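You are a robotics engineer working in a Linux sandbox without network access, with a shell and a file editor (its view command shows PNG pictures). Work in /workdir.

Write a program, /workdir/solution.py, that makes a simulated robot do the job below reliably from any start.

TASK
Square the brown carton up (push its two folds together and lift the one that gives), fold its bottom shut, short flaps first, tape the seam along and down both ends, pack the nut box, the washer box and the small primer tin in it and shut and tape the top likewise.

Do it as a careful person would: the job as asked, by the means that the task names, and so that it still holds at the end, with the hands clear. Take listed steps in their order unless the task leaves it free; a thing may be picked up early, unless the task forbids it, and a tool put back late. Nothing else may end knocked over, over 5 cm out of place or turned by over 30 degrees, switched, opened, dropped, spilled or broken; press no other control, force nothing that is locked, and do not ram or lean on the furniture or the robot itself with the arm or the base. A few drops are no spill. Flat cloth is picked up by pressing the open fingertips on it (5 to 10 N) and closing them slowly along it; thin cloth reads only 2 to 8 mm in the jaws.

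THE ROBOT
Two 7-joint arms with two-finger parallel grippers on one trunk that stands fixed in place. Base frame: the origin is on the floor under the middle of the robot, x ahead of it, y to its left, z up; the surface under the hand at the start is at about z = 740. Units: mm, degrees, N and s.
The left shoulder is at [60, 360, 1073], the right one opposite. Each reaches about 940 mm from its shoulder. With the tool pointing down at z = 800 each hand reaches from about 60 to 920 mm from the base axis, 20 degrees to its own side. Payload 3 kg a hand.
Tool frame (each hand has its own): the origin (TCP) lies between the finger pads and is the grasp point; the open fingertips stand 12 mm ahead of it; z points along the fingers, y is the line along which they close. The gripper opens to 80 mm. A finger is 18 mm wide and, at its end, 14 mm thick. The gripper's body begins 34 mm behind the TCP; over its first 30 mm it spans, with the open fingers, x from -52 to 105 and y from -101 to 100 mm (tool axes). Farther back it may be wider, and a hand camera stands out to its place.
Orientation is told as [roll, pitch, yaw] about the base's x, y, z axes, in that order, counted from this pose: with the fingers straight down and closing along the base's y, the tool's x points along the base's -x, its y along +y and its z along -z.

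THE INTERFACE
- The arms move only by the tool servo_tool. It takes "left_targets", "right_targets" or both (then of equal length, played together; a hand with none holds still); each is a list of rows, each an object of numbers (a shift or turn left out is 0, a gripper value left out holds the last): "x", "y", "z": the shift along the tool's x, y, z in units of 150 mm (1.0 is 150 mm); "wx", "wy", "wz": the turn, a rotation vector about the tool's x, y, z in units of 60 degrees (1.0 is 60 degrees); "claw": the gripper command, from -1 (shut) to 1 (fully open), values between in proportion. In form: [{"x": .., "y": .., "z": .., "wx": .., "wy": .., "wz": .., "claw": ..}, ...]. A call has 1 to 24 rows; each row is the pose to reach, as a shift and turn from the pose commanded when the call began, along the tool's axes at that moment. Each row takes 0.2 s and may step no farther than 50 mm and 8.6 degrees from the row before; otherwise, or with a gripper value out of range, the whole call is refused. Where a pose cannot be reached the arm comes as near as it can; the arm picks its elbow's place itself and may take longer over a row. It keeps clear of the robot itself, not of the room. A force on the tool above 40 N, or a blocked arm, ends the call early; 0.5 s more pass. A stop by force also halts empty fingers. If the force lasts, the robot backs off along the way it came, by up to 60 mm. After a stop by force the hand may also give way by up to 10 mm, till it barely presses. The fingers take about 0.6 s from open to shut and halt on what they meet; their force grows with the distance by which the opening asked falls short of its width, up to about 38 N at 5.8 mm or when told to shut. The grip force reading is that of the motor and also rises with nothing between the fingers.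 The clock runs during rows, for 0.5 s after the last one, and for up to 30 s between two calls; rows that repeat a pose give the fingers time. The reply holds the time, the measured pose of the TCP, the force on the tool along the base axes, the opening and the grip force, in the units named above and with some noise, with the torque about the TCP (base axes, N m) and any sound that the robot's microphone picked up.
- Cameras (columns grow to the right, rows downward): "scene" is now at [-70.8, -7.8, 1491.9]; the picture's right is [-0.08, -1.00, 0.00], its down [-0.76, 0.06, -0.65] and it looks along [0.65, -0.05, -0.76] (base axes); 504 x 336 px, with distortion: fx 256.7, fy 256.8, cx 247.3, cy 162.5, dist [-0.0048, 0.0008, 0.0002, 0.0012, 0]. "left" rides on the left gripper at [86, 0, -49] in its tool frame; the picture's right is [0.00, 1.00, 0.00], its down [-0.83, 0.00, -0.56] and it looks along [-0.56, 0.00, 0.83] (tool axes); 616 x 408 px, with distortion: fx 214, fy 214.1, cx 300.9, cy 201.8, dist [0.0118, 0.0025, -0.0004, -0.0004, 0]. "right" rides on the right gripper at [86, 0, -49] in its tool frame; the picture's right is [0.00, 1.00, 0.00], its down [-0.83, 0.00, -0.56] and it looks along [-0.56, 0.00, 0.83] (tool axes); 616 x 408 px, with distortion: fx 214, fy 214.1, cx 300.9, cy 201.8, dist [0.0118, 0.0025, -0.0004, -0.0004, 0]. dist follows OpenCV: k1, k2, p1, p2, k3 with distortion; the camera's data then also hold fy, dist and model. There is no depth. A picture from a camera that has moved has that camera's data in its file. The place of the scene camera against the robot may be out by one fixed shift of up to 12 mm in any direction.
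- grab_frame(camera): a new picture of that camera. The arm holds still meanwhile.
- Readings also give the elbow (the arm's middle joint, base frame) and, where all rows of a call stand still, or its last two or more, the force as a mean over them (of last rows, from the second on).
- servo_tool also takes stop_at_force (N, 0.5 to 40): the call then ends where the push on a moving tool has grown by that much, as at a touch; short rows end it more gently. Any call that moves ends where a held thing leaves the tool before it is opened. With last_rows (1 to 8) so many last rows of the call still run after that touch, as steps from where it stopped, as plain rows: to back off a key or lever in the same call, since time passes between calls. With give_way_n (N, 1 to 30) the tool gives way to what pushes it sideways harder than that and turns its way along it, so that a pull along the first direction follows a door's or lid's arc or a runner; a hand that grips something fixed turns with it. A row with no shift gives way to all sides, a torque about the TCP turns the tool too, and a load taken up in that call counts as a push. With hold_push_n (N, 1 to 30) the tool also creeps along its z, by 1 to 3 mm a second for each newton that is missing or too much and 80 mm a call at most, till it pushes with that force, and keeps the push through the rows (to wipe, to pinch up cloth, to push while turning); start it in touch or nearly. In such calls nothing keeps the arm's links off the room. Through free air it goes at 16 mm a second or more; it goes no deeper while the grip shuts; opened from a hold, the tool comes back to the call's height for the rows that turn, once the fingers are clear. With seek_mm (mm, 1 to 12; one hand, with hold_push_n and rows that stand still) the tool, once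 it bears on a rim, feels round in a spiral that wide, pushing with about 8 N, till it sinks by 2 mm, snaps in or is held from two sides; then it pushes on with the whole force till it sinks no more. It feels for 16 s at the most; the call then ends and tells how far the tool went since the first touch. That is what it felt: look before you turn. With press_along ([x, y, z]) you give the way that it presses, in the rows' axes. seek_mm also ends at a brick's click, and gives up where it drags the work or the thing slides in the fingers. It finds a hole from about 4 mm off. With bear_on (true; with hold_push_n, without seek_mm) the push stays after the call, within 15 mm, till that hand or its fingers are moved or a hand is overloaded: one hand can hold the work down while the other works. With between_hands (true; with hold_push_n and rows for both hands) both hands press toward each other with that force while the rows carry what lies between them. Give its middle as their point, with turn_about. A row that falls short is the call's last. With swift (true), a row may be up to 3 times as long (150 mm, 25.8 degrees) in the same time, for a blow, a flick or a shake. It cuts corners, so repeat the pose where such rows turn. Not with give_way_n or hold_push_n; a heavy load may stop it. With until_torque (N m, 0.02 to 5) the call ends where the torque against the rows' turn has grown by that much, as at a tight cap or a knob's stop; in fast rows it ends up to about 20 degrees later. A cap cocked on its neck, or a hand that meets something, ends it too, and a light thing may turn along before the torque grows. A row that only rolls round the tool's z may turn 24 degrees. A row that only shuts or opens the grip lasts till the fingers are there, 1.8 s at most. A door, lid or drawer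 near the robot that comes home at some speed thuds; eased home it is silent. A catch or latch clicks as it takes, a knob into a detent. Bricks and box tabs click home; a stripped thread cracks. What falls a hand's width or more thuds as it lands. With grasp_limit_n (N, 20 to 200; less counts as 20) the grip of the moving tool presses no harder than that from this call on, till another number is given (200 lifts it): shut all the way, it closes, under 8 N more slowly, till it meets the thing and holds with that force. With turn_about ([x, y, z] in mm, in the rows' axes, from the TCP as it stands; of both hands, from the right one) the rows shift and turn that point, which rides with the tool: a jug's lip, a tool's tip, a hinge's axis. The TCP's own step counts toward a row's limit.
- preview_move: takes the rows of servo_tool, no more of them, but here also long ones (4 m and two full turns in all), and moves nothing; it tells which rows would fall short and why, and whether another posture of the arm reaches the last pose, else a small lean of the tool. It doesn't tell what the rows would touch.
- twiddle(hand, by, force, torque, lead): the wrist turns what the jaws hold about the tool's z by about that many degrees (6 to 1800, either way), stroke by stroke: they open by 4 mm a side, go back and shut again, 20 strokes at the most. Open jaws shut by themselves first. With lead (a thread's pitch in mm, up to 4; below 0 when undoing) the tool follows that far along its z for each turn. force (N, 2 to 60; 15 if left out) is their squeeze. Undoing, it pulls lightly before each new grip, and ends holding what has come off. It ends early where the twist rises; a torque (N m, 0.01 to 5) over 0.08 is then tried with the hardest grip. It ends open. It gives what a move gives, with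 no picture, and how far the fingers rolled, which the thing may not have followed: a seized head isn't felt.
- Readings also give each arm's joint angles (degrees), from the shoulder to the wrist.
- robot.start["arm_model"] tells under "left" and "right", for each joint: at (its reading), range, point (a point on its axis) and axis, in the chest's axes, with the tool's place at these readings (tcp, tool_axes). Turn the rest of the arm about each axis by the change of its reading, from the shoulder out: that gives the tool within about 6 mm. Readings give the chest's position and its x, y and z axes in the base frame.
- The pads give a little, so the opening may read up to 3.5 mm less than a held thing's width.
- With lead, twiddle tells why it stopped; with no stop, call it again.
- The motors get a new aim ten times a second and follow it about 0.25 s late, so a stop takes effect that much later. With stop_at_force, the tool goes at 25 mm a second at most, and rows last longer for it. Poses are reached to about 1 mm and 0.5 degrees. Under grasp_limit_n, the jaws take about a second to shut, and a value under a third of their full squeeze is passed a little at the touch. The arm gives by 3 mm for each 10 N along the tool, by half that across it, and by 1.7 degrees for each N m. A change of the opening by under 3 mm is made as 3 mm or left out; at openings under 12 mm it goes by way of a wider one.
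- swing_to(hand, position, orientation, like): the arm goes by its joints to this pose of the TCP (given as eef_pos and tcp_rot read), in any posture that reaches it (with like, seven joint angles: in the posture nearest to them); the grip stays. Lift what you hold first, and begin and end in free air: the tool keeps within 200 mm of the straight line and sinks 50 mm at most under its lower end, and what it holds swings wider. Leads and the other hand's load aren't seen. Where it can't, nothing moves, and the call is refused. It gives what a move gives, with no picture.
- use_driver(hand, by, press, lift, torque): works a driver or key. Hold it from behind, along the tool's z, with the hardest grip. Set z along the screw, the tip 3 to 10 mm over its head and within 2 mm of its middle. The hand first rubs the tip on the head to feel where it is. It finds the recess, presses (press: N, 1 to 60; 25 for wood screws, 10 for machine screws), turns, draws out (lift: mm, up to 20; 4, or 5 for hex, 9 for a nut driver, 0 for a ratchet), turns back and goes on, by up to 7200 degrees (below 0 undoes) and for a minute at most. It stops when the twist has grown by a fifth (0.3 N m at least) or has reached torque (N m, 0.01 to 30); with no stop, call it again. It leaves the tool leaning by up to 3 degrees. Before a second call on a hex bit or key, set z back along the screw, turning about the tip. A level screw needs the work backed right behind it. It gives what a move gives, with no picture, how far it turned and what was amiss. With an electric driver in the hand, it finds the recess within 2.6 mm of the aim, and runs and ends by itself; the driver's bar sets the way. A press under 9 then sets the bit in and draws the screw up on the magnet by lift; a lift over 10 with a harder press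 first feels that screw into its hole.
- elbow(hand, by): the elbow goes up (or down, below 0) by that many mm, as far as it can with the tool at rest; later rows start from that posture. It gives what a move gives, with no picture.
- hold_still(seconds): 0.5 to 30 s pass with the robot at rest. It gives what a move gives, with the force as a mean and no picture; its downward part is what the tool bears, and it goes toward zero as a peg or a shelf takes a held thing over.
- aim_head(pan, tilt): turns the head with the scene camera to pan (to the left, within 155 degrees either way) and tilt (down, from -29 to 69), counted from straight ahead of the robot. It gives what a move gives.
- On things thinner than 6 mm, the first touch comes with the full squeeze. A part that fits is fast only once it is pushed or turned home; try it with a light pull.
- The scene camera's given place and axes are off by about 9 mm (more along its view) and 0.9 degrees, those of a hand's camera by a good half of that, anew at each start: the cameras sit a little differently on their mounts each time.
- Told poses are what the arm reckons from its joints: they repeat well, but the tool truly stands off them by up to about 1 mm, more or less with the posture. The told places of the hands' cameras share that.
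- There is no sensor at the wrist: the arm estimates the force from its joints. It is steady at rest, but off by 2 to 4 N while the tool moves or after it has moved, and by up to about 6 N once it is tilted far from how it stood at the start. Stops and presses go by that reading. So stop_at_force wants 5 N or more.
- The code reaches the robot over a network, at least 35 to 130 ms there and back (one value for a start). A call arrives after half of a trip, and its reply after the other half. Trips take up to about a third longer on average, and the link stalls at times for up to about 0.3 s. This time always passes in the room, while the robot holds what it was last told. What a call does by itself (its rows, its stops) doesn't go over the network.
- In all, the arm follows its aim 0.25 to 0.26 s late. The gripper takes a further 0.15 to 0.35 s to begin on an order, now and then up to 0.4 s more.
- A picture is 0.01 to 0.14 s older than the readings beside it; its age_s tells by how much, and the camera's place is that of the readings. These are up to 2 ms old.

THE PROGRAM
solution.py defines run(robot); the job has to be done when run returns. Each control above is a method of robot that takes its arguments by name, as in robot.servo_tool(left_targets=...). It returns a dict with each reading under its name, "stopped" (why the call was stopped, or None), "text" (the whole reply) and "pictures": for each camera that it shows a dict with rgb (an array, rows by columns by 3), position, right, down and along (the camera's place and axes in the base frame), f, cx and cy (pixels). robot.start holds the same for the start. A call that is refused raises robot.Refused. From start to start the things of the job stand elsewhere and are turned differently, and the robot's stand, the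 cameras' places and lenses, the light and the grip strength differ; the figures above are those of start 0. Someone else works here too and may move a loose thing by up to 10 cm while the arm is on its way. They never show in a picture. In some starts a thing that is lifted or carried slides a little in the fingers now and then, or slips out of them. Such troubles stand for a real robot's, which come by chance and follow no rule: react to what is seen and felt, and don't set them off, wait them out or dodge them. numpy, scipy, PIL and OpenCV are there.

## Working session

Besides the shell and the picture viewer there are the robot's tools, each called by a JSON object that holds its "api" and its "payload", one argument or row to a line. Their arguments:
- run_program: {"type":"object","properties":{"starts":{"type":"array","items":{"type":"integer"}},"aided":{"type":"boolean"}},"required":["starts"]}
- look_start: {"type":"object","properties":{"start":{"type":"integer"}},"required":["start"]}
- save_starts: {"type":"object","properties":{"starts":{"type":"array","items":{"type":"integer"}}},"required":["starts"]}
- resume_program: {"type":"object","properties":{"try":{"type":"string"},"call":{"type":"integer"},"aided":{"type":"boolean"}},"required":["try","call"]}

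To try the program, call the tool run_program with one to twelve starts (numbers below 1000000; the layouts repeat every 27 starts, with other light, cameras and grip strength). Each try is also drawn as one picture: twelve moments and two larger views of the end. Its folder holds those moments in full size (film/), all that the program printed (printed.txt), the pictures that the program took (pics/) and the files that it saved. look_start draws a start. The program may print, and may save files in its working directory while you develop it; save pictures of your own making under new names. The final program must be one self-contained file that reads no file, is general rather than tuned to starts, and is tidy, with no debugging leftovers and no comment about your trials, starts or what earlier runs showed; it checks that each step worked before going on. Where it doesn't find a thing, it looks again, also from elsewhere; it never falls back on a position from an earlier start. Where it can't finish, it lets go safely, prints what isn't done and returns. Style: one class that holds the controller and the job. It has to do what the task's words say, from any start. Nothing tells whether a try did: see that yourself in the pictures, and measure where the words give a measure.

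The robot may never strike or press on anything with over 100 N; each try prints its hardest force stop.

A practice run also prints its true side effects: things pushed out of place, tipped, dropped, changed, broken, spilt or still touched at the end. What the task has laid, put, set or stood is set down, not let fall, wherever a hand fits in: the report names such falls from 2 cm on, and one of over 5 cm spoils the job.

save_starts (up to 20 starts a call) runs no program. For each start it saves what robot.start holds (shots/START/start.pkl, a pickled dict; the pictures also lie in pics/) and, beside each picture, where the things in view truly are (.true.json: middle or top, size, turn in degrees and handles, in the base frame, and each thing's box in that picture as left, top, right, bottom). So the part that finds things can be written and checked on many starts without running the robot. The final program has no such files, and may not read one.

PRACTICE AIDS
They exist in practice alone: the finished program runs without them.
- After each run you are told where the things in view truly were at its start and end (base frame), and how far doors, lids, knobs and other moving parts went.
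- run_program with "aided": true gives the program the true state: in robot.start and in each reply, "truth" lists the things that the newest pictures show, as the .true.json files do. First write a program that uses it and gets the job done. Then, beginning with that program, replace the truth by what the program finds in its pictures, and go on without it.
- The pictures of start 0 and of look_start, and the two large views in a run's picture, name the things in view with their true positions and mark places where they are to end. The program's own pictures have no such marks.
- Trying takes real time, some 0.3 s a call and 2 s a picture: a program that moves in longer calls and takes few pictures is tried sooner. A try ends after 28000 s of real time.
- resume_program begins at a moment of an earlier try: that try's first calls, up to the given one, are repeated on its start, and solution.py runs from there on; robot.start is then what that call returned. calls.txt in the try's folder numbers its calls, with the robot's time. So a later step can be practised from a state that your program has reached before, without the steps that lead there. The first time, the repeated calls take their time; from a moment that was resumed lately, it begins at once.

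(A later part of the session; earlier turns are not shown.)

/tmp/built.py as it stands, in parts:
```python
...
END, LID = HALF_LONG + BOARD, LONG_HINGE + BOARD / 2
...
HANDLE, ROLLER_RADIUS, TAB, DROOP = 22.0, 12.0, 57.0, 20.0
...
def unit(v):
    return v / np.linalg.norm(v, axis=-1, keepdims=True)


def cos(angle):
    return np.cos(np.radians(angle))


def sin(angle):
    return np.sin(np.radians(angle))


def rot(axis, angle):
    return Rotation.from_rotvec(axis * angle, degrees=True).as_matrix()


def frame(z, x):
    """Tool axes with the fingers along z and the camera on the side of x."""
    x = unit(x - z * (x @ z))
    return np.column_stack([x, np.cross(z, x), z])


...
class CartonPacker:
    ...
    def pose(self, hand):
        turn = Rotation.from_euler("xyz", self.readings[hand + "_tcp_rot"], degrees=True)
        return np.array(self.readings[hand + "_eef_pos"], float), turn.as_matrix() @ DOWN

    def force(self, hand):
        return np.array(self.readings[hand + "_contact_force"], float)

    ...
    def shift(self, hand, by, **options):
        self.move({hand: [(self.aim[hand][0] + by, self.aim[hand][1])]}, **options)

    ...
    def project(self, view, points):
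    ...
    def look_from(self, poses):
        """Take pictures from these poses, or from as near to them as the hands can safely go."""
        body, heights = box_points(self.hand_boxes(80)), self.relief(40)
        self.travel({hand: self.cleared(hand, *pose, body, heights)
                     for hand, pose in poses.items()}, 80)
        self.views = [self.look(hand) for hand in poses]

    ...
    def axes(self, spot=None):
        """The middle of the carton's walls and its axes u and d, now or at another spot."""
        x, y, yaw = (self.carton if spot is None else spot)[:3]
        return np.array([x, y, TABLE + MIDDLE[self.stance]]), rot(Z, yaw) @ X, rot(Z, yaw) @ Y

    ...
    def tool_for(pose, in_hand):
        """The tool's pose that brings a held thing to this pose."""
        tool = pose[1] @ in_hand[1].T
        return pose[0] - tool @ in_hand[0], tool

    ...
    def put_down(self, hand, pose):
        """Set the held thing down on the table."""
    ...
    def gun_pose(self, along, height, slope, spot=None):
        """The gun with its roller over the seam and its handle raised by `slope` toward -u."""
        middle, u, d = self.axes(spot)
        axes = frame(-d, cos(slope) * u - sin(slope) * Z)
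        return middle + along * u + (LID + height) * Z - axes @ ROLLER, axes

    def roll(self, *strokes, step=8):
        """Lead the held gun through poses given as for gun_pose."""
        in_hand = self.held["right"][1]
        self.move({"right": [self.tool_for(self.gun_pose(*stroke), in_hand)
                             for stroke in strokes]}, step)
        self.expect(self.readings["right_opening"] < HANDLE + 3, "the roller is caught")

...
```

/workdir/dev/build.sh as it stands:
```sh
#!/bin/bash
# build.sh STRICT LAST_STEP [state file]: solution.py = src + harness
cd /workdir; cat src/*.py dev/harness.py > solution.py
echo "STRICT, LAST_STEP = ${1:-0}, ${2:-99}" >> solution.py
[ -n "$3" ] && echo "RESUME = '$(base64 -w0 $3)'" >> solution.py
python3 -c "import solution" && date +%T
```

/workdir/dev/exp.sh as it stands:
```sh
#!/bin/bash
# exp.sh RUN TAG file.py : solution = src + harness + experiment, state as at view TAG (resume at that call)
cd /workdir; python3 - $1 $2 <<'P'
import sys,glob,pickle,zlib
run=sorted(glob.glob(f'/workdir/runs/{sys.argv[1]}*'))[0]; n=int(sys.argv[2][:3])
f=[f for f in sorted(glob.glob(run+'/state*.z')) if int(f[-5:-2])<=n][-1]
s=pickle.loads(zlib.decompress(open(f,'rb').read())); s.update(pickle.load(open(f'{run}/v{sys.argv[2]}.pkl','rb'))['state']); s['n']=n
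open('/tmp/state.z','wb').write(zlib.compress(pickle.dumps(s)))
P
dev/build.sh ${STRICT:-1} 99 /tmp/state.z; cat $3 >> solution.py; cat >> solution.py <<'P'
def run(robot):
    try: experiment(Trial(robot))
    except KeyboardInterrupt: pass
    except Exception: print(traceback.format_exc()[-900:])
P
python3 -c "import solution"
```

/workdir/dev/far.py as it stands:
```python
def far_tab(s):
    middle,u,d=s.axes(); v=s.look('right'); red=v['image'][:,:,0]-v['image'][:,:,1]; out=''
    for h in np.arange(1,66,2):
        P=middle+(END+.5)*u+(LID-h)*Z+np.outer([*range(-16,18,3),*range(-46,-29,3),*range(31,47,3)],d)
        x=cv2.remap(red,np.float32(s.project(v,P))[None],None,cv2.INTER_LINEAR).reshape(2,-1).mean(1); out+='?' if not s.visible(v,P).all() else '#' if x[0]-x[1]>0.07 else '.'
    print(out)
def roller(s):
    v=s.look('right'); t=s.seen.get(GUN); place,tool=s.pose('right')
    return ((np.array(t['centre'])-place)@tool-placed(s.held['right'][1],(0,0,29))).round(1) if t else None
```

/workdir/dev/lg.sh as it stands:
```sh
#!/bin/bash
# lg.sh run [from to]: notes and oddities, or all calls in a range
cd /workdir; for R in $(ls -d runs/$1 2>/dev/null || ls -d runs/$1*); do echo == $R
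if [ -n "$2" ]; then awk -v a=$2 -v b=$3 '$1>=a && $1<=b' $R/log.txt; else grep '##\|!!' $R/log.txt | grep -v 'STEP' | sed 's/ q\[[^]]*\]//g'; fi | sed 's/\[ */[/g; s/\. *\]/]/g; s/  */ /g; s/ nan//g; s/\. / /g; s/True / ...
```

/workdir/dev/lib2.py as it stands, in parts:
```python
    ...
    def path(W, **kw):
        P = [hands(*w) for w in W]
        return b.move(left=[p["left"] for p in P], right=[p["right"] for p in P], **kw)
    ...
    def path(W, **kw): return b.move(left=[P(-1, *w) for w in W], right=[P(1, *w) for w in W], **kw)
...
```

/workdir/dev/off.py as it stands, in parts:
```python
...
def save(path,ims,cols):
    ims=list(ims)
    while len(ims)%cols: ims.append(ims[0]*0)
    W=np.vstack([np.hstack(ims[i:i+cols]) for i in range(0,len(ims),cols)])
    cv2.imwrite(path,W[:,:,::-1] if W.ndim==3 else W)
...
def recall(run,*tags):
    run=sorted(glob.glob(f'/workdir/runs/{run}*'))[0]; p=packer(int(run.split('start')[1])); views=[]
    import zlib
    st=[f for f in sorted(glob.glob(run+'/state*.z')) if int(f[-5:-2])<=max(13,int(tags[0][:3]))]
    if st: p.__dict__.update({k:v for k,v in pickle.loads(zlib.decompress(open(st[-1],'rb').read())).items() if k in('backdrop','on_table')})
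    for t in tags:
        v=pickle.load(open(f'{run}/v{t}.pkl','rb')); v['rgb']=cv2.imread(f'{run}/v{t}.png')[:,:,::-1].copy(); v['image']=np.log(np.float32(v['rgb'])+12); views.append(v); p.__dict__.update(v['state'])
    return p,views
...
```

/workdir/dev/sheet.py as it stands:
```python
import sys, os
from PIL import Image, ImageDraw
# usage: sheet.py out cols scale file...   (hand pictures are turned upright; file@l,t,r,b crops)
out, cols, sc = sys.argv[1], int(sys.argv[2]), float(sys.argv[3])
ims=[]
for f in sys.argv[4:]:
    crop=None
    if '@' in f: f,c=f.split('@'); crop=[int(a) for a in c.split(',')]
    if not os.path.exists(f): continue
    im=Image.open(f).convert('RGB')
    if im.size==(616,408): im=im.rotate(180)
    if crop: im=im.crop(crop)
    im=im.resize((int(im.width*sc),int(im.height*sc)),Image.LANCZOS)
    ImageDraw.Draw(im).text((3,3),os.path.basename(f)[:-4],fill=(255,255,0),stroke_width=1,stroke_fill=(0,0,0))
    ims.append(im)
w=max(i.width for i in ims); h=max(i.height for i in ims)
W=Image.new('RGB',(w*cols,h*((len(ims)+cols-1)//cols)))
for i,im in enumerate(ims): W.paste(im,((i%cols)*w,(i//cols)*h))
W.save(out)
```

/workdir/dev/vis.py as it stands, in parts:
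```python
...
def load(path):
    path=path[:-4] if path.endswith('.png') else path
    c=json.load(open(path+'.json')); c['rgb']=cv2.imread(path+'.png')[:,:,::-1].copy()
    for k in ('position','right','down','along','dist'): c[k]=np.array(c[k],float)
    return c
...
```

{"api": "resume_program", "payload": {
  "try": "073_start21",
  "call": 207,
  "aided": true
}}

```text
start 21: the program ran to its end; ended at 500 s after 27 calls; force stops 0; side effects: parcel back bottom is still touched; parcel front bottom is still touched; parcel gun is still touched; picture: runs/075_start21/film.png
truly, at the start (base frame, mm): brown carton middle [555.0, -272.0, 742.0], turned -67.0 degrees; nut box middle [466.0, -22.0, 759.0], turned 99.0 degrees; brown carton inside top [514.0, -289.0, 828.0], turned -67.0 degrees; washer box middle [585.0, -65.0, 756.0], turned 167.0 degrees; small primer tin middle [576.0, 49.0, 760.0], turned 119.0 degrees; brown carton left bottom flap middle [458.0, -274.0, 749.0], turned to 0.0 degrees (shut 90.0, open 0.0); brown carton front bottom flap middle [468.0, -308.0, 742.0], turned to 0.0 degrees (shut 90.0, open 0.0); brown carton left wall middle [541.0, -240.0, 749.0], turned to 2.0 degrees (shut 90.0, open 0.0); brown carton back bottom flap middle [534.0, -465.0, 752.0], turned to 0.0 degrees (shut 90.0, open 0.0); brown carton back wall middle [620.0, -429.0, 752.0], turned to 178.0 degrees (shut 90.0, open 0.0); brown carton left top flap middle [624.0, -205.0, 749.0], turned to 0.0 degrees (shut 90.0, open 0.0); brown carton front top flap middle [642.0, -236.0, 742.0], turned to 0.0 degrees (shut 90.0, open 0.0); brown carton back top flap middle [707.0, -393.0, 752.0], turned to 0.0 degrees (shut 90.0,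 open 0.0)
truly, at the end (base frame, mm): brown carton middle [605.0, -263.0, 876.0], turned 9.0 degrees; nut box middle [587.0, 168.0, 759.0], turned 140.0 degrees; brown carton inside top [592.0, -177.0, 921.0], turned 9.0 degrees; washer box middle [745.0, 236.0, 756.0], turned 160.0 degrees; small primer tin middle [727.0, 126.0, 760.0], turned -171.0 degrees; brown carton left bottom flap middle [514.0, -189.0, 923.0], turned to 89.7 degrees (shut 90.0, open 0.0); red tape gun middle [795.0, -142.0, 1051.0], turned 11.0 degrees; brown carton left wall middle [472.0, -195.0, 876.0], turned to 89.8 degrees (shut 90.0, open 0.0); brown carton front bottom flap middle [598.0, -220.0, 928.0], turned to 89.2 degrees (shut 90.0, open 0.0); brown carton back bottom flap middle [586.0, -134.0, 928.0], turned to 89.4 degrees (shut 90.0, open 0.0); brown carton back wall middle [579.0, -91.0, 876.0], turned to 90.2 degrees (shut 90.0, open 0.0); brown carton left top flap middle [472.0, -195.0, 787.0], turned to 0.0 degrees (shut 90.0, open 0.0); brown carton right bottom flap middle [670.0, -165.0, 923.0], turned to 89.7 degrees (shut 90.0, open 0.0); brown carton back top flap middle [579.0, -92.0, 783.0], turned to 1.1 degrees (shut 90.0, open 0.0); brown carton right wall middle [712.0, -158.0, 876.0], turned to 89.8 degrees (shut 90.0, open 0.0); brown carton right top flap middle [712.0, -159.0, 787.0], turned to -0.0 degrees (shut 90.0, open 0.0)
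truly, parts that move: brown carton left bottom flap turns from 90 (shut) to 0 (open) degrees: 0 at the start, 0 to 89.7 on the way, 89.7 at the end; brown carton front bottom flap turns from 90 (shut) to 0 (open) degrees: 0 at the start, 0 to 89.2 on the way, 89.2 at the end; brown carton left wall turns from 90 (shut) to 0 (open) degrees: 2 at the start, 2 to 89.8 on the way, 89.8 at the end; brown carton back bottom flap turns from 90 (shut) to 0 (open) degrees: 0 at the start, 0 to 89.4 on the way, 89.4 at the end; brown carton back wall turns from 90 (shut) to 0 (open) degrees: 178 at the start, 90.2 to 178 on the way, 90.2 at the end; brown carton left top flap turns from 90 (shut) to 0 (open) degrees: 0 at the start, 0 to 0 on the way, 0 at the end; brown carton front top flap turns from 90 (shut) to 0 (open) degrees: 0 at the start, 0 to 0 on the way, 0 at the end; brown carton back top flap turns from 90 (shut) to 0 (open) degrees: 0 at the start, 0 to 1.3 on the way, 1.1 at the end
i2 h-57: 1.7,0.4 o21.8 | i4 h-57: 2.8,0.2 o22.2 | i6 h-57: 3.8,0.3 o22.2 | i8 h-57: 3.8,-0.4 o22.6 | i12 h-57: 3.9,-0.6 o22.9 | i12 h-52: 2.7,-0.1 o22.9 | i12 h-47: 2.9,-0.4 o22.9 | i12 h-42: 3.0,-0.2 o22.9 | i12 h-37: 2.1,-0.3 o22.9 | i15 h-37: 3.2,0.7 o22.9 rip| i18 h-37: 3.1,0.9 o23.3 | i-3 h-37: -0.4,-1.0 o21.8 | i-3 h-22: 0.0,-1.0 o21.8 | i2 h-22: 3.3,-0.3 o21.8 | i4 h-22: 3.7,0.1 o22.2 | i6 h-22: 3.8,0.0 o22.2 | i8 h-22: 4.4,0.2 o22.2 | i12 h-22: 3.9,0.3 o22.9 | i15 h-15: 4.4,-0.6 o22.9 | i18 h-8: 3.9,-1.4 o23.3 | 
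?????????????????????????????????
[-3.1 -0.4  0.8]
```

```bash
cd /workdir && ls runs/075_start21/*.png && python3 dev/sheet.py /tmp/o.png 1 1.5 $(ls runs/075_start21/v*r.png | tail -1)
```

```text
runs/075_start21/film.png
runs/075_start21/v208l.png
runs/075_start21/v209r.png
runs/075_start21/v233r.png
runs/075_start21/v234r.png
```

View /tmp/o.png

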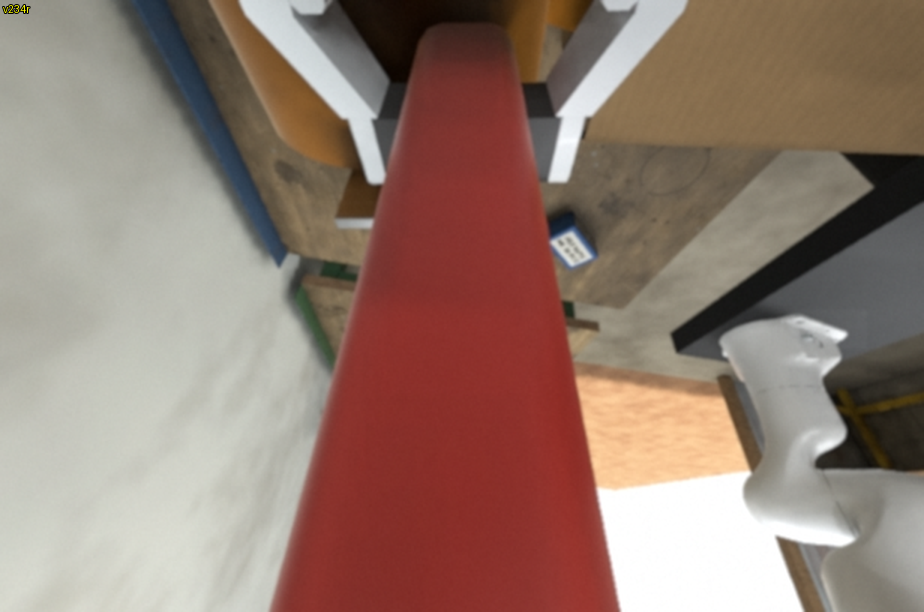

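```bash
cd /workdir && cat >> dev/far.py <<'E'
def finish(s):
    s.roll((END+16,-4,92),(END+14,22,92),(END-8,24,92)); print('over',s.heard[7:]); f0=s.force('right')
    for h in range(20,0,-2):
        s.roll((END-8,h,92),step=4); f=(s.force('right')-f0)[2]; print(f'h{h} {f:.1f}',s.heard[7:],end='| ')
        if f>5.5: break
    s.roll((END-40,h-1,92),(50,h-1,92)); print(s.heard[7:],roller(s))
    s.roll((50,50,92)); s.shift('right',-120*s.axes()[2]); print('lift',s.heard[7:]); s.put_down('right',s.gun_home)
    middle,u,d=s.axes(); out=-unit(0.9*d-u)
    s.look_from({'right':(middle+215*out+(LID+100)*Z,frame(unit(-Z-out/3),out))}); far_tab(s)
E
cat dev/far.py > /tmp/e.py; cat >> /tmp/e.py <<'E'
def experiment(s):
    slope=92
    s.roll((END+28,30,slope),(END+24,-TAB,slope),step=20); s.roll((END+17,-TAB,slope)); f0=s.force('right')
    def go(*way,step=5):
        s.roll(*[(END+12-i,h,slope) for i,h in way],step=step); f=s.force('right')-f0; print(f"{way}: {f@s.axes()[1]:.1f},{f[2]:.1f} o{s.readings['right_opening']:.1f} {s.heard[7:]}",end='| ')
    go((9,-57)); go((0,-57),(0,-40),(9,-40)); go((0,-40),(0,-23),(9,-23)); go((0,-23),(0,-6),(9,-6))
    finish(s)
E
dev/exp.sh 073_start21 207r /tmp/e.py
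```

```text
11:49:49
```

{"api": "resume_program", "payload": {
  "try": "073_start21",
  "call": 207,
  "aided": true
}}

```text
start 21: the program ran to its end; ended at 526 s after 29 calls; force stops 0; side effects: parcel back bottom is still touched; parcel front bottom is still touched; picture: runs/076_start21/film.png
truly, at the start (base frame, mm): brown carton middle [555.0, -272.0, 742.0], turned -67.0 degrees; nut box middle [466.0, -22.0, 759.0], turned 99.0 degrees; brown carton inside top [514.0, -289.0, 828.0], turned -67.0 degrees; washer box middle [585.0, -65.0, 756.0], turned 167.0 degrees; small primer tin middle [576.0, 49.0, 760.0], turned 119.0 degrees; brown carton left bottom flap middle [458.0, -274.0, 749.0], turned to 0.0 degrees (shut 90.0, open 0.0); brown carton front bottom flap middle [468.0, -308.0, 742.0], turned to 0.0 degrees (shut 90.0, open 0.0); brown carton left wall middle [541.0, -240.0, 749.0], turned to 2.0 degrees (shut 90.0, open 0.0); brown carton back bottom flap middle [534.0, -465.0, 752.0], turned to 0.0 degrees (shut 90.0, open 0.0); brown carton back wall middle [620.0, -429.0, 752.0], turned to 178.0 degrees (shut 90.0, open 0.0); brown carton left top flap middle [624.0, -205.0, 749.0], turned to 0.0 degrees (shut 90.0, open 0.0); brown carton front top flap middle [642.0, -236.0, 742.0], turned to 0.0 degrees (shut 90.0, open 0.0); brown carton back top flap middle [707.0, -393.0, 752.0], turned to 0.0 degrees (shut 90.0, open 0.0)
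truly, at the end (base frame, mm): brown carton middle [605.0, -262.0, 876.0], turned 9.0 degrees; nut box middle [587.0, 168.0, 759.0], turned 140.0 degrees; brown carton inside top [592.0, -177.0, 921.0], turned 9.0 degrees; washer box middle [745.0, 236.0, 756.0], turned 160.0 degrees; small primer tin middle [727.0, 126.0, 760.0], turned -171.0 degrees; brown carton left bottom flap middle [514.0, -188.0, 923.0], turned to 89.8 degrees (shut 90.0, open 0.0); brown carton left wall middle [472.0, -195.0, 876.0], turned to 89.8 degrees (shut 90.0, open 0.0); brown carton front bottom flap middle [598.0, -220.0, 927.0], turned to 90.1 degrees (shut 90.0, open 0.0); brown carton back bottom flap middle [586.0, -133.0, 927.0], turned to 90.1 degrees (shut 90.0, open 0.0); brown carton back wall middle [579.0, -91.0, 876.0], turned to 90.2 degrees (shut 90.0, open 0.0); brown carton left top flap middle [472.0, -195.0, 787.0], turned to 0.0 degrees (shut 90.0, open 0.0); brown carton right bottom flap middle [670.0, -165.0, 923.0], turned to 89.8 degrees (shut 90.0, open 0.0); brown carton front top flap middle [605.0, -262.0, 783.0], turned to 1.0 degrees (shut 90.0, open 0.0); brown carton back top flap middle [579.0, -92.0, 783.0], turned to 1.5 degrees (shut 90.0, open 0.0); brown carton right wall middle [712.0, -158.0, 876.0], turned to 89.8 degrees (shut 90.0, open 0.0); carton leaflet middle [929.0, -341.0, 873.0], turned -105.0 degrees
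truly, parts that move: brown carton left bottom flap turns from 90 (shut) to 0 (open) degrees: 0 at the start, 0 to 89.8 on the way, 89.8 at the end; brown carton front bottom flap turns from 90 (shut) to 0 (open) degrees: 0 at the start, 0 to 90.1 on the way, 90.1 at the end; brown carton left wall turns from 90 (shut) to 0 (open) degrees: 2 at the start, 2 to 89.8 on the way, 89.8 at the end; brown carton back bottom flap turns from 90 (shut) to 0 (open) degrees: 0 at the start, 0 to 90.1 on the way, 90.1 at the end; brown carton back wall turns from 90 (shut) to 0 (open) degrees: 178 at the start, 90.2 to 178 on the way, 90.2 at the end; brown carton left top flap turns from 90 (shut) to 0 (open) degrees: 0 at the start, 0 to 0 on the way, 0 at the end; brown carton front top flap turns from 90 (shut) to 0 (open) degrees: 0 at the start, 0 to 1 on the way, 1 at the end; brown carton back top flap turns from 90 (shut) to 0 (open) degrees: 0 at the start, 0 to 1.5 on the way, 1.5 at the end
((9, -57),): 3.1,-0.3 o22.6 | ((0, -57), (0, -40), (9, -40)): 4.1,-0.5 o22.6 rip| ((0, -40), (0, -23), (9, -23)): 4.1,0.0 o22.6 | ((0, -23), (0, -6), (9, -6)): 3.7,0.1 o22.6 | over 
h20 -0.3 | h18 0.3 | h16 0.1 | h14 2.1 | h12 8.1 rip| rip, rip [-2.5 -0.4  0.1]
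lift snap
##############################...
```

```bash
cd /workdir && f() { W=130 dev/lg.sh $1 $2 $3 | sed 's/ q\[[^]]*\]//g; s/<tape_seam//; s/<run_gun//'; }; W=200 dev/lg.sh 073_start21 226 232 | grep -o '^[0-9]* \|heard.*' | tr '\n' ' '; echo; W=200 dev/lg.sh 073_start22 323 343 | sed 's/ q\[[^]]*\]//g; s/<tape_seam//; s/<run_gun//' | grep -v ' L\['; grep -h -B1 'snap' runs/07[23]*/log.txt | grep -v '^--' | sed 's/ q\[[^]]*\]//g; s/  */ /g; s/run_gun<tape_seam//; s/[0-9]*s *R\[[^]]*\]//' | paste - - | cut -c1-130
```

```text
226  227  heard: snap 228  229  230  231  232  
== runs/073_start22
323 699s run_gun R[847 -153 957] F[-3.5 -0.3 -3] o22 g22 
324 703s run_gun R[823 -153 1025] F[-4.7 -0.7 -7.7] o22 g22 
325 705s run_gun R[804 -152 1030] F[-4.3 1.2 -5.2] o22 g22 
326 706s press_roller R[803 -152 1027] F[-3.8 1.1 1.7] o22 g22 heard: rip
326 extra 0
327 707s run_gun R[778 -151 1027] F[-0.9 0.7 4.5] o22 g22 heard: rip
328 709s run_gun R[744 -151 1027] F[-1.9 -0.9 2.3] o22 g22 heard: rip
332 722s run_gun R[520 -144 1010] F[-1.9 0 1.4] o22 g22 heard: rip, rip, rip
333 725s run_gun R[413 -140 966] F[-2.5 -1.6 0.1] o22 g22 heard: rip, rip
334 728s run_gun R[366 -139 913] F[-3.6 -0.8 -5.4] o22 g22 
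335 728s press_roller R[368 -139 912] F[-7.6 -0.7 -6.1] o22 g22 heard: rip
335 extra 0
336 731s run_gun R[366 -139 862] F[-8.5 -0.6 -3.3] o22 g22 heard: rip, snap, rip
337 734s run_gun R[440 -141 940] F[-5.2 -0.4 -6.3] o22 g22 
338 735s run_gun R[453 -141 949] F[-14.6 -0.6 -0.3] o23 g22 
339 736s run_gun R[471 -141 956] F[-12.6 -0.3 3.2] o24 g22 
339 RECOVER
340 737s let_go<recover R[474 -142 984] F[-4.2 0.1 -7] o24 g22 
341 742s travel<put_down R[579 -317 1010] F[-3.6 0.4 -3.6] o24 g22 !! heard: snap
342 746s travel<put_down R[675 -475 890] F[-3.2 2.2 -4.5] o22 g22 
343 750s travel<put_down R[751 -601 854] F[-1.1 2 -4.2] o22 g22 
149  F[-9.3 -2.5 -2.7] o22 g36 heard: rip	150  F[-6.6 -2.8 -0.8] o22 g36 !! heard: snap
289  F[-2.6 -2.7 -2.7] o22 g36 	290  F[-2.4 -2.8 -3.1] o22 g36 heard: rip, snap, rip, rip
302 ## extra 1.5	303  F[-11.9 -2.3 -2.1] o22 g36 heard: rip, snap, rip
304  F[-5.6 -2.2 -1.8] o22 g36 heard: rip, snap	133  F[-3.6 -1.1 -4.7] o22 g29 heard: rip
134  F[-1.1 -3.2 -7.5] o22 g29 !! heard: snap	274  F[ 1.7 -2.9 -5.8] o22 g29 
275  F[ 3. -2.7 -5.2] o22 g29 heard: rip, snap, rip, rip	288 ## extra 1.5
289  F[-3.9 -1.8 -5.3] o22 g29 heard: rip, snap, rip	290  F[-1.3 -2.8 -7. ] o22 g29 !! heard: snap
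145  F[-11.1 -2.2 -5.7] o22 g33 heard: rip	146  F[-9.4 -1.3 -7.3] o22 g32 !! heard: snap
288  F[-4.7 -1.7 -5.7] o22 g33 	289  F[-1.9 -0.4 -5.9] o22 g33 heard: rip, snap, rip, rip
302 ## extra 3	303  F[-10.7 -1.3 -5.4] o22 g33 heard: rip, snap, rip
304  F[-8.4 -0.9 -7.6] o22 g34 !! heard: snap	147  F[-5.6 3. -3.3] o22 g31 heard: rip
148  F[-2.7 3.7 -5.5] o22 g31 !! heard: snap	288  F[ 0.1 5. -5.3] o22 g31 
289  F[ 2.3 4. -5.9] o22 g31 heard: rip, snap, rip, rip	300 ## extra 0
301  F[-6.5 4. -2.7] o22 g31 heard: rip, snap, rip	302  F[-2.7 3.3 -6.4] o22 g31 heard: rip, snap
117  F[-6.2 0.4 -2.7] o22 g39 heard: rip	118  F[-2.8 1.8 -4.3] o22 g38 !! heard: snap
189  F[-3.3 1.7 -4.1] o22 g22 heard: rip	190  F[ 0. 0.9 -6.2] o22 g22 !! heard: snap
348  F[-0.8 0.6 -5.9] o22 g22 	349  F[ 2.7 2.1 -4.8] o22 g22 heard: rip, snap, rip
350  F[ 1.4 1.5 -6. ] o22 g22 	351 784s press_roller<run_gun R[ 789 -157 1029] F[2.4 1. 2.9] o22 g22 !! heard: snap, rip
360 ## extra 0	361  F[-3.6 2. -6.1] o22 g22 heard: rip, snap, rip
362  F[-0.6 1.7 -4.1] o22 g22 !! heard: snap	402  F[ 0.4 1.4 -5.2] o22 g22 
403  F[ 2.5 1. -3.3] o22 g22 heard: rip, snap, rip	414 ## extra 0
415  F[-4.8 1.4 -4.6] o22 g22 heard: rip, snap, rip	419 932s let_go<recover R[ 459 -137 981] F[ 0.2 1.4 -5.3] o24 g22 
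420 936s travel<put_down R[ 547 -286 1031] F[-0.8 1. -4.9] o24 g22 !! heard: snap	145  F[-4.5 -5.5 -4.9] o22 g32 heard: rip
146  F[-1.3 -3.2 -6.5] o22 g32 !! heard: snap	318  F[ 1.1 -3.7 -7.9] o22 g32 
319  F[ 3.7 -4.2 -5.5] o22 g32 heard: rip, snap, rip, rip	330 ## extra 0
331  F[-5.1 -4.8 -4.8] o22 g32 heard: rip, snap, rip	332  F[ 0.4 -4.4 -8.9] o22 g33 heard: rip, snap
134  F[ 3.1 -2.7 -4.5] o22 g22 	135 315s press_roller<run_gun R[ 791 -124 1110] F[ 3.5 -2.3 2.9] o22 g22 !! heard: snap, rip
149 345s let_go<recover R[ 461 -133 1066] F[ 2.7 -2.1 -4.7] o24 g22 	150 350s travel<put_down R[ 528 -305 1099] F[ 2.2 -1.4 -4. ] 
202 466s let_go<recover R[ 466 -138 1065] F[ 2. -2. -5.3] o24 g22 	203 471s travel<put_down R[ 532 -308 1115] F[ 2.3 -2.5 -3.9] o2
255 587s let_go<recover R[ 466 -139 1067] F[ 3.2 -3.1 -5.8] o24 g22 	256 592s travel<put_down R[ 532 -309 1114] F[ 0.9 -1.2 -3.5] 
308 708s let_go R[ 467 -141 1066] F[ 2.7 -2. -5.2] o24 g22 	309 713s travel<put_down R[ 533 -311 1112] F[ 3. -2.1 -4. ] o24 g22 !!
157 352s let_go<recover R[ 715 -158 1132] F[-1.4 -0.8 -4.5] o22 g21 heard: rip	158 357s travel<put_down R[ 703 -337 1054] F[ 0.4 -
226 517s let_go<recover R[ 413 -206 1068] F[-1. -0.9 -4.3] o24 g21 	227 522s travel<put_down R[ 484 -356 1079] F[ 1.1 -0.3 -4.2] o
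278 638s let_go R[ 318 -222 969] F[-3.7 -1.5 -0.2] o27 g21 	279 643s travel<put_down R[ 437 -387 1037] F[-0.6 0.7 -2.3] o23 g21 !!
163  F[-8.2 0.8 -2.8] o22 g22 heard: rip	164  F[-6.1 -1.4 -8.1] o22 g22 !! heard: snap
335 ## extra 0	336  F[-8.5 -0.6 -3.3] o22 g22 heard: rip, snap, rip
340 737s let_go<recover R[ 474 -142 984] F[-4.2 0.1 -7. ] o24 g22 	341 742s travel<put_down R[ 579 -317 1010] F[-3.6 0.4 -3.6] o24
398  F[-3.8 -2.3 -5.3] o22 g22 	399  F[-3.5 -0.1 -7.8] o22 g22 heard: rip, snap, rip
411 ## extra 1.5	412  F[-10. -1.8 -4.7] o23 g22 heard: rip, snap, rip
416 898s let_go R[ 474 -149 983] F[-3.9 -1.1 -7. ] o24 g21 	417 903s travel<put_down R[ 582 -324 1008] F[-5.7 -1. -3.9] o24 g22 !!
147  F[-5.4 -0.2 -4.2] o22 g33 heard: rip	148  F[-4. -2.1 -4.8] o22 g33 !! heard: snap
286  F[ 1.2 -0.8 -3.3] o22 g32 	287  F[ 1.4 -2.1 -4.9] o22 g33 heard: rip, snap, rip, rip
298 ## extra 0	299  F[-6.9 -1.8 -3.6] o22 g33 heard: rip, snap, rip
300  F[-1.5 -1.7 -4.6] o22 g32 heard: rip, snap	
```

```bash
cd /workdir && cat dev/far.py > /tmp/e.py; cat >> /tmp/e.py <<'E'
def experiment(s):
    s.aim['left']=s.pose('left'); s.aim['right']=s.tool_for(s.gun_pose(-END-9.5,-16,18),s.held['right'][1]); f0=np.array([-3.6,-0.8,-5.4])
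    def go(i,h,sl,step=5):
        s.roll((-END-12+i,h,sl),step=step); f=s.force('right')-f0; print(f"i{i} h{h} s{sl}: {f@s.axes()[1]:.1f},{f[2]:.1f} o{s.readings['right_opening']:.1f} {s.heard[7:]}",end='| ')
    go(4,-24,17); go(5,-40,16); go(5,-44,15); go(5,-47,15); print(roller(s))
    for k,sl in enumerate(range(20,56,5)): go(5.5+k,-47,sl,15)
E
dev/exp.sh 073_start22 322r /tmp/e.py; cat > /tmp/t.py <<'E'
import sys,re; sys.path.insert(0,'/workdir/dev')
from off import *
best=[]
for R in glob.glob('/workdir/runs/07[23]*'):
    for f in glob.glob(R+'/v*.pkl'):
        v=pickle.load(open(f,'rb'))
        for t in v['truth'] or []:
            if 'leaflet' in t['name']:
                c=np.array(t['centre']); w=c-v['position']; n=rot(Z,t['yaw'])@Y
                if unit(w)@v['along']>0.6: best.append((np.linalg.norm(w)/max(.05,abs(unit(w)@n))*(unit(w)@v['along']),f,c,t['yaw']))
best.sort(key=lambda b:b[0]); ims=[]
for _,f,c,yaw in best[:2]:
    p,(v,)=recall(f.split('/')[-2],f[-8:-4]); A=rot(Z,yaw); up=cos(20)*Z+sin(20)*A[:,1]
    g=np.indices((480,700)).reshape(2,-1).T; P=c+np.outer((240-g[:,0])*.65,up)+np.outer((g[:,1]-350)*.65,A[:,0])
    ims.append(cv2.remap(v['rgb'],np.float32(p.project(v,P)).reshape(480,700,2),None,cv2.INTER_CUBIC))
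save('/tmp/o.png',ims,2)
E
python3 /tmp/t.py; ls /workdir /workdir/dev
```

```text
11:52:21
/workdir:
dev
pics
runs
shots
solution.py
src
start0

/workdir/dev:
aik.py
base.py
build.sh
e1.py
e10.py
e11.py
e2.py
e3.py
e4.py
e5.py
e6.py
e7.py
e8.py
e9.py
ed.py
exp.sh
extra.json
far.py
harness.py
holds.py
ik.py
k1.py
k2.py
k3.py
k4.py
lay.py
lg.sh
lib2.py
log.sh
mk.sh
mock.py
mockall.sh
odd.py
off.py
p1.py
p10.py
p11.py
p12.py
p2.py
p3.py
p4.py
p5.py
p6.py
p7.py
p8.py
p9.py
pv.py
sheet.py
t_preview.py
t_survey.py
tabs.py
vis.py
```

{"api": "resume_program", "payload": {
  "try": "073_start22",
  "call": 335,
  "aided": true
}}

```text
start 22: the program ran to its end; ended at 741 s after 15 calls; force stops 1, the hardest at 40 N; side effects: parcel back top is still touched; parcel gun is still touched; picture: runs/077_start22/film.png
truly, at the start (base frame, mm): brown carton middle [740.0, -115.0, 742.0], turned -90.0 degrees; nut box middle [691.0, 84.0, 759.0], turned 156.0 degrees; brown carton inside top [695.0, -115.0, 828.0], turned -90.0 degrees; washer box middle [594.0, 77.0, 756.0], turned 99.0 degrees; small primer tin middle [591.0, 172.0, 760.0], turned -163.0 degrees; brown carton back bottom flap middle [646.0, -285.0, 752.0], turned to 0.0 degrees (shut 90.0, open 0.0); brown carton right bottom flap middle [650.0, -320.0, 745.0], turned to -0.0 degrees (shut 90.0, open 0.0); brown carton front bottom flap middle [646.0, -115.0, 742.0], turned to 0.0 degrees (shut 90.0, open 0.0); brown carton left bottom flap middle [650.0, -80.0, 749.0], turned to 0.0 degrees (shut 90.0, open 0.0); brown carton back wall middle [740.0, -285.0, 752.0], turned to 178.0 degrees (shut 90.0, open 0.0); brown carton left wall middle [740.0, -80.0, 749.0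], turned to 2.0 degrees (shut 90.0, open 0.0); brown carton back top flap middle [834.0, -285.0, 752.0], turned to 0.0 degrees (shut 90.0, open 0.0); brown carton front top flap middle [834.0, -115.0, 742.0], turned to 0.0 degrees (shut 90.0, open 0.0); brown carton left top flap middle [830.0, -80.0, 749.0], turned to 0.0 degrees (shut 90.0, open 0.0)
truly, at the end (base frame, mm): brown carton back top flap middle [657.0, -104.0, 843.0], turned to 90.3 degrees (shut 90.0, open 0.0); red tape gun middle [489.0, -141.0, 940.0], turned -1.0 degrees; brown carton back wall middle [658.0, -61.0, 792.0], turned to 90.2 degrees (shut 90.0, open 0.0); brown carton front top flap middle [655.0, -192.0, 843.0], turned to 90.2 degrees (shut 90.0, open 0.0); brown carton back bottom flap middle [657.0, -104.0, 742.0], turned to 90.0 degrees (shut 90.0, open 0.0); brown carton right wall middle [534.0, -144.0, 792.0], turned to 89.8 degrees (shut 90.0, open 0.0); carton leaflet middle [1129.0, -200.0, 873.0], turned -90.0 degrees
truly, parts that move: brown carton back bottom flap turns from 90 (shut) to 0 (open) degrees: 0 at the start, -0.2 to 90.1 on the way, 90 at the end; brown carton right bottom flap turns from 90 (shut) to 0 (open) degrees: -0 at the start, -0 to 118.2 on the way, 89.7 at the end; brown carton front bottom flap turns from 90 (shut) to 0 (open) degrees: 0 at the start, -0.2 to 90.2 on the way, 90 at the end; brown carton left bottom flap turns from 90 (shut) to 0 (open) degrees: 0 at the start, 0 to 119.8 on the way, 89.7 at the end; brown carton back wall turns from 90 (shut) to 0 (open) degrees: 178 at the start, 48.5 to 178 on the way, 90.2 at the end; brown carton left wall turns from 90 (shut) to 0 (open) degrees: 2 at the start, 2 to 131.5 on the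 way, 89.8 at the end; brown carton back top flap turns from 90 (shut) to 0 (open) degrees: 0 at the start, 0 to 90.3 on the way, 90.3 at the end; brown carton front top flap turns from 90 (shut) to 0 (open) degrees: 0 at the start, -0.1 to 90.3 on the way, 90.2 at the end
i4 h-24 s17: -4.9,2.1 o22.1 rip| i5 h-40 s16: -4.3,1.0 o22.2 rip| i5 h-44 s15: -4.4,1.5 o22.2 | i5 h-47 s15: -5.9,1.8 o22.2 snap, rip| [ 0.3 -1.2  1.3]
i5.5 h-47 s20: -5.1,-0.6 o22.2 | i6.5 h-47 s25: -4.7,-1.9 o22.4 | i7.5 h-47 s30: -2.5,-2.2 o22.6 | i8.5 h-47 s35: -4.1,-2.4 o22.6 | i9.5 h-47 s40: -3.9,-1.3 o22.7 | i10.5 h-47 s45: -3.9,-1.1 o22.9 snap| i11.5 h-47 s50: -4.8,-1.6 o23.2 | i12.5 h-47 s55: -6.8,4.3 o23.5 |
```

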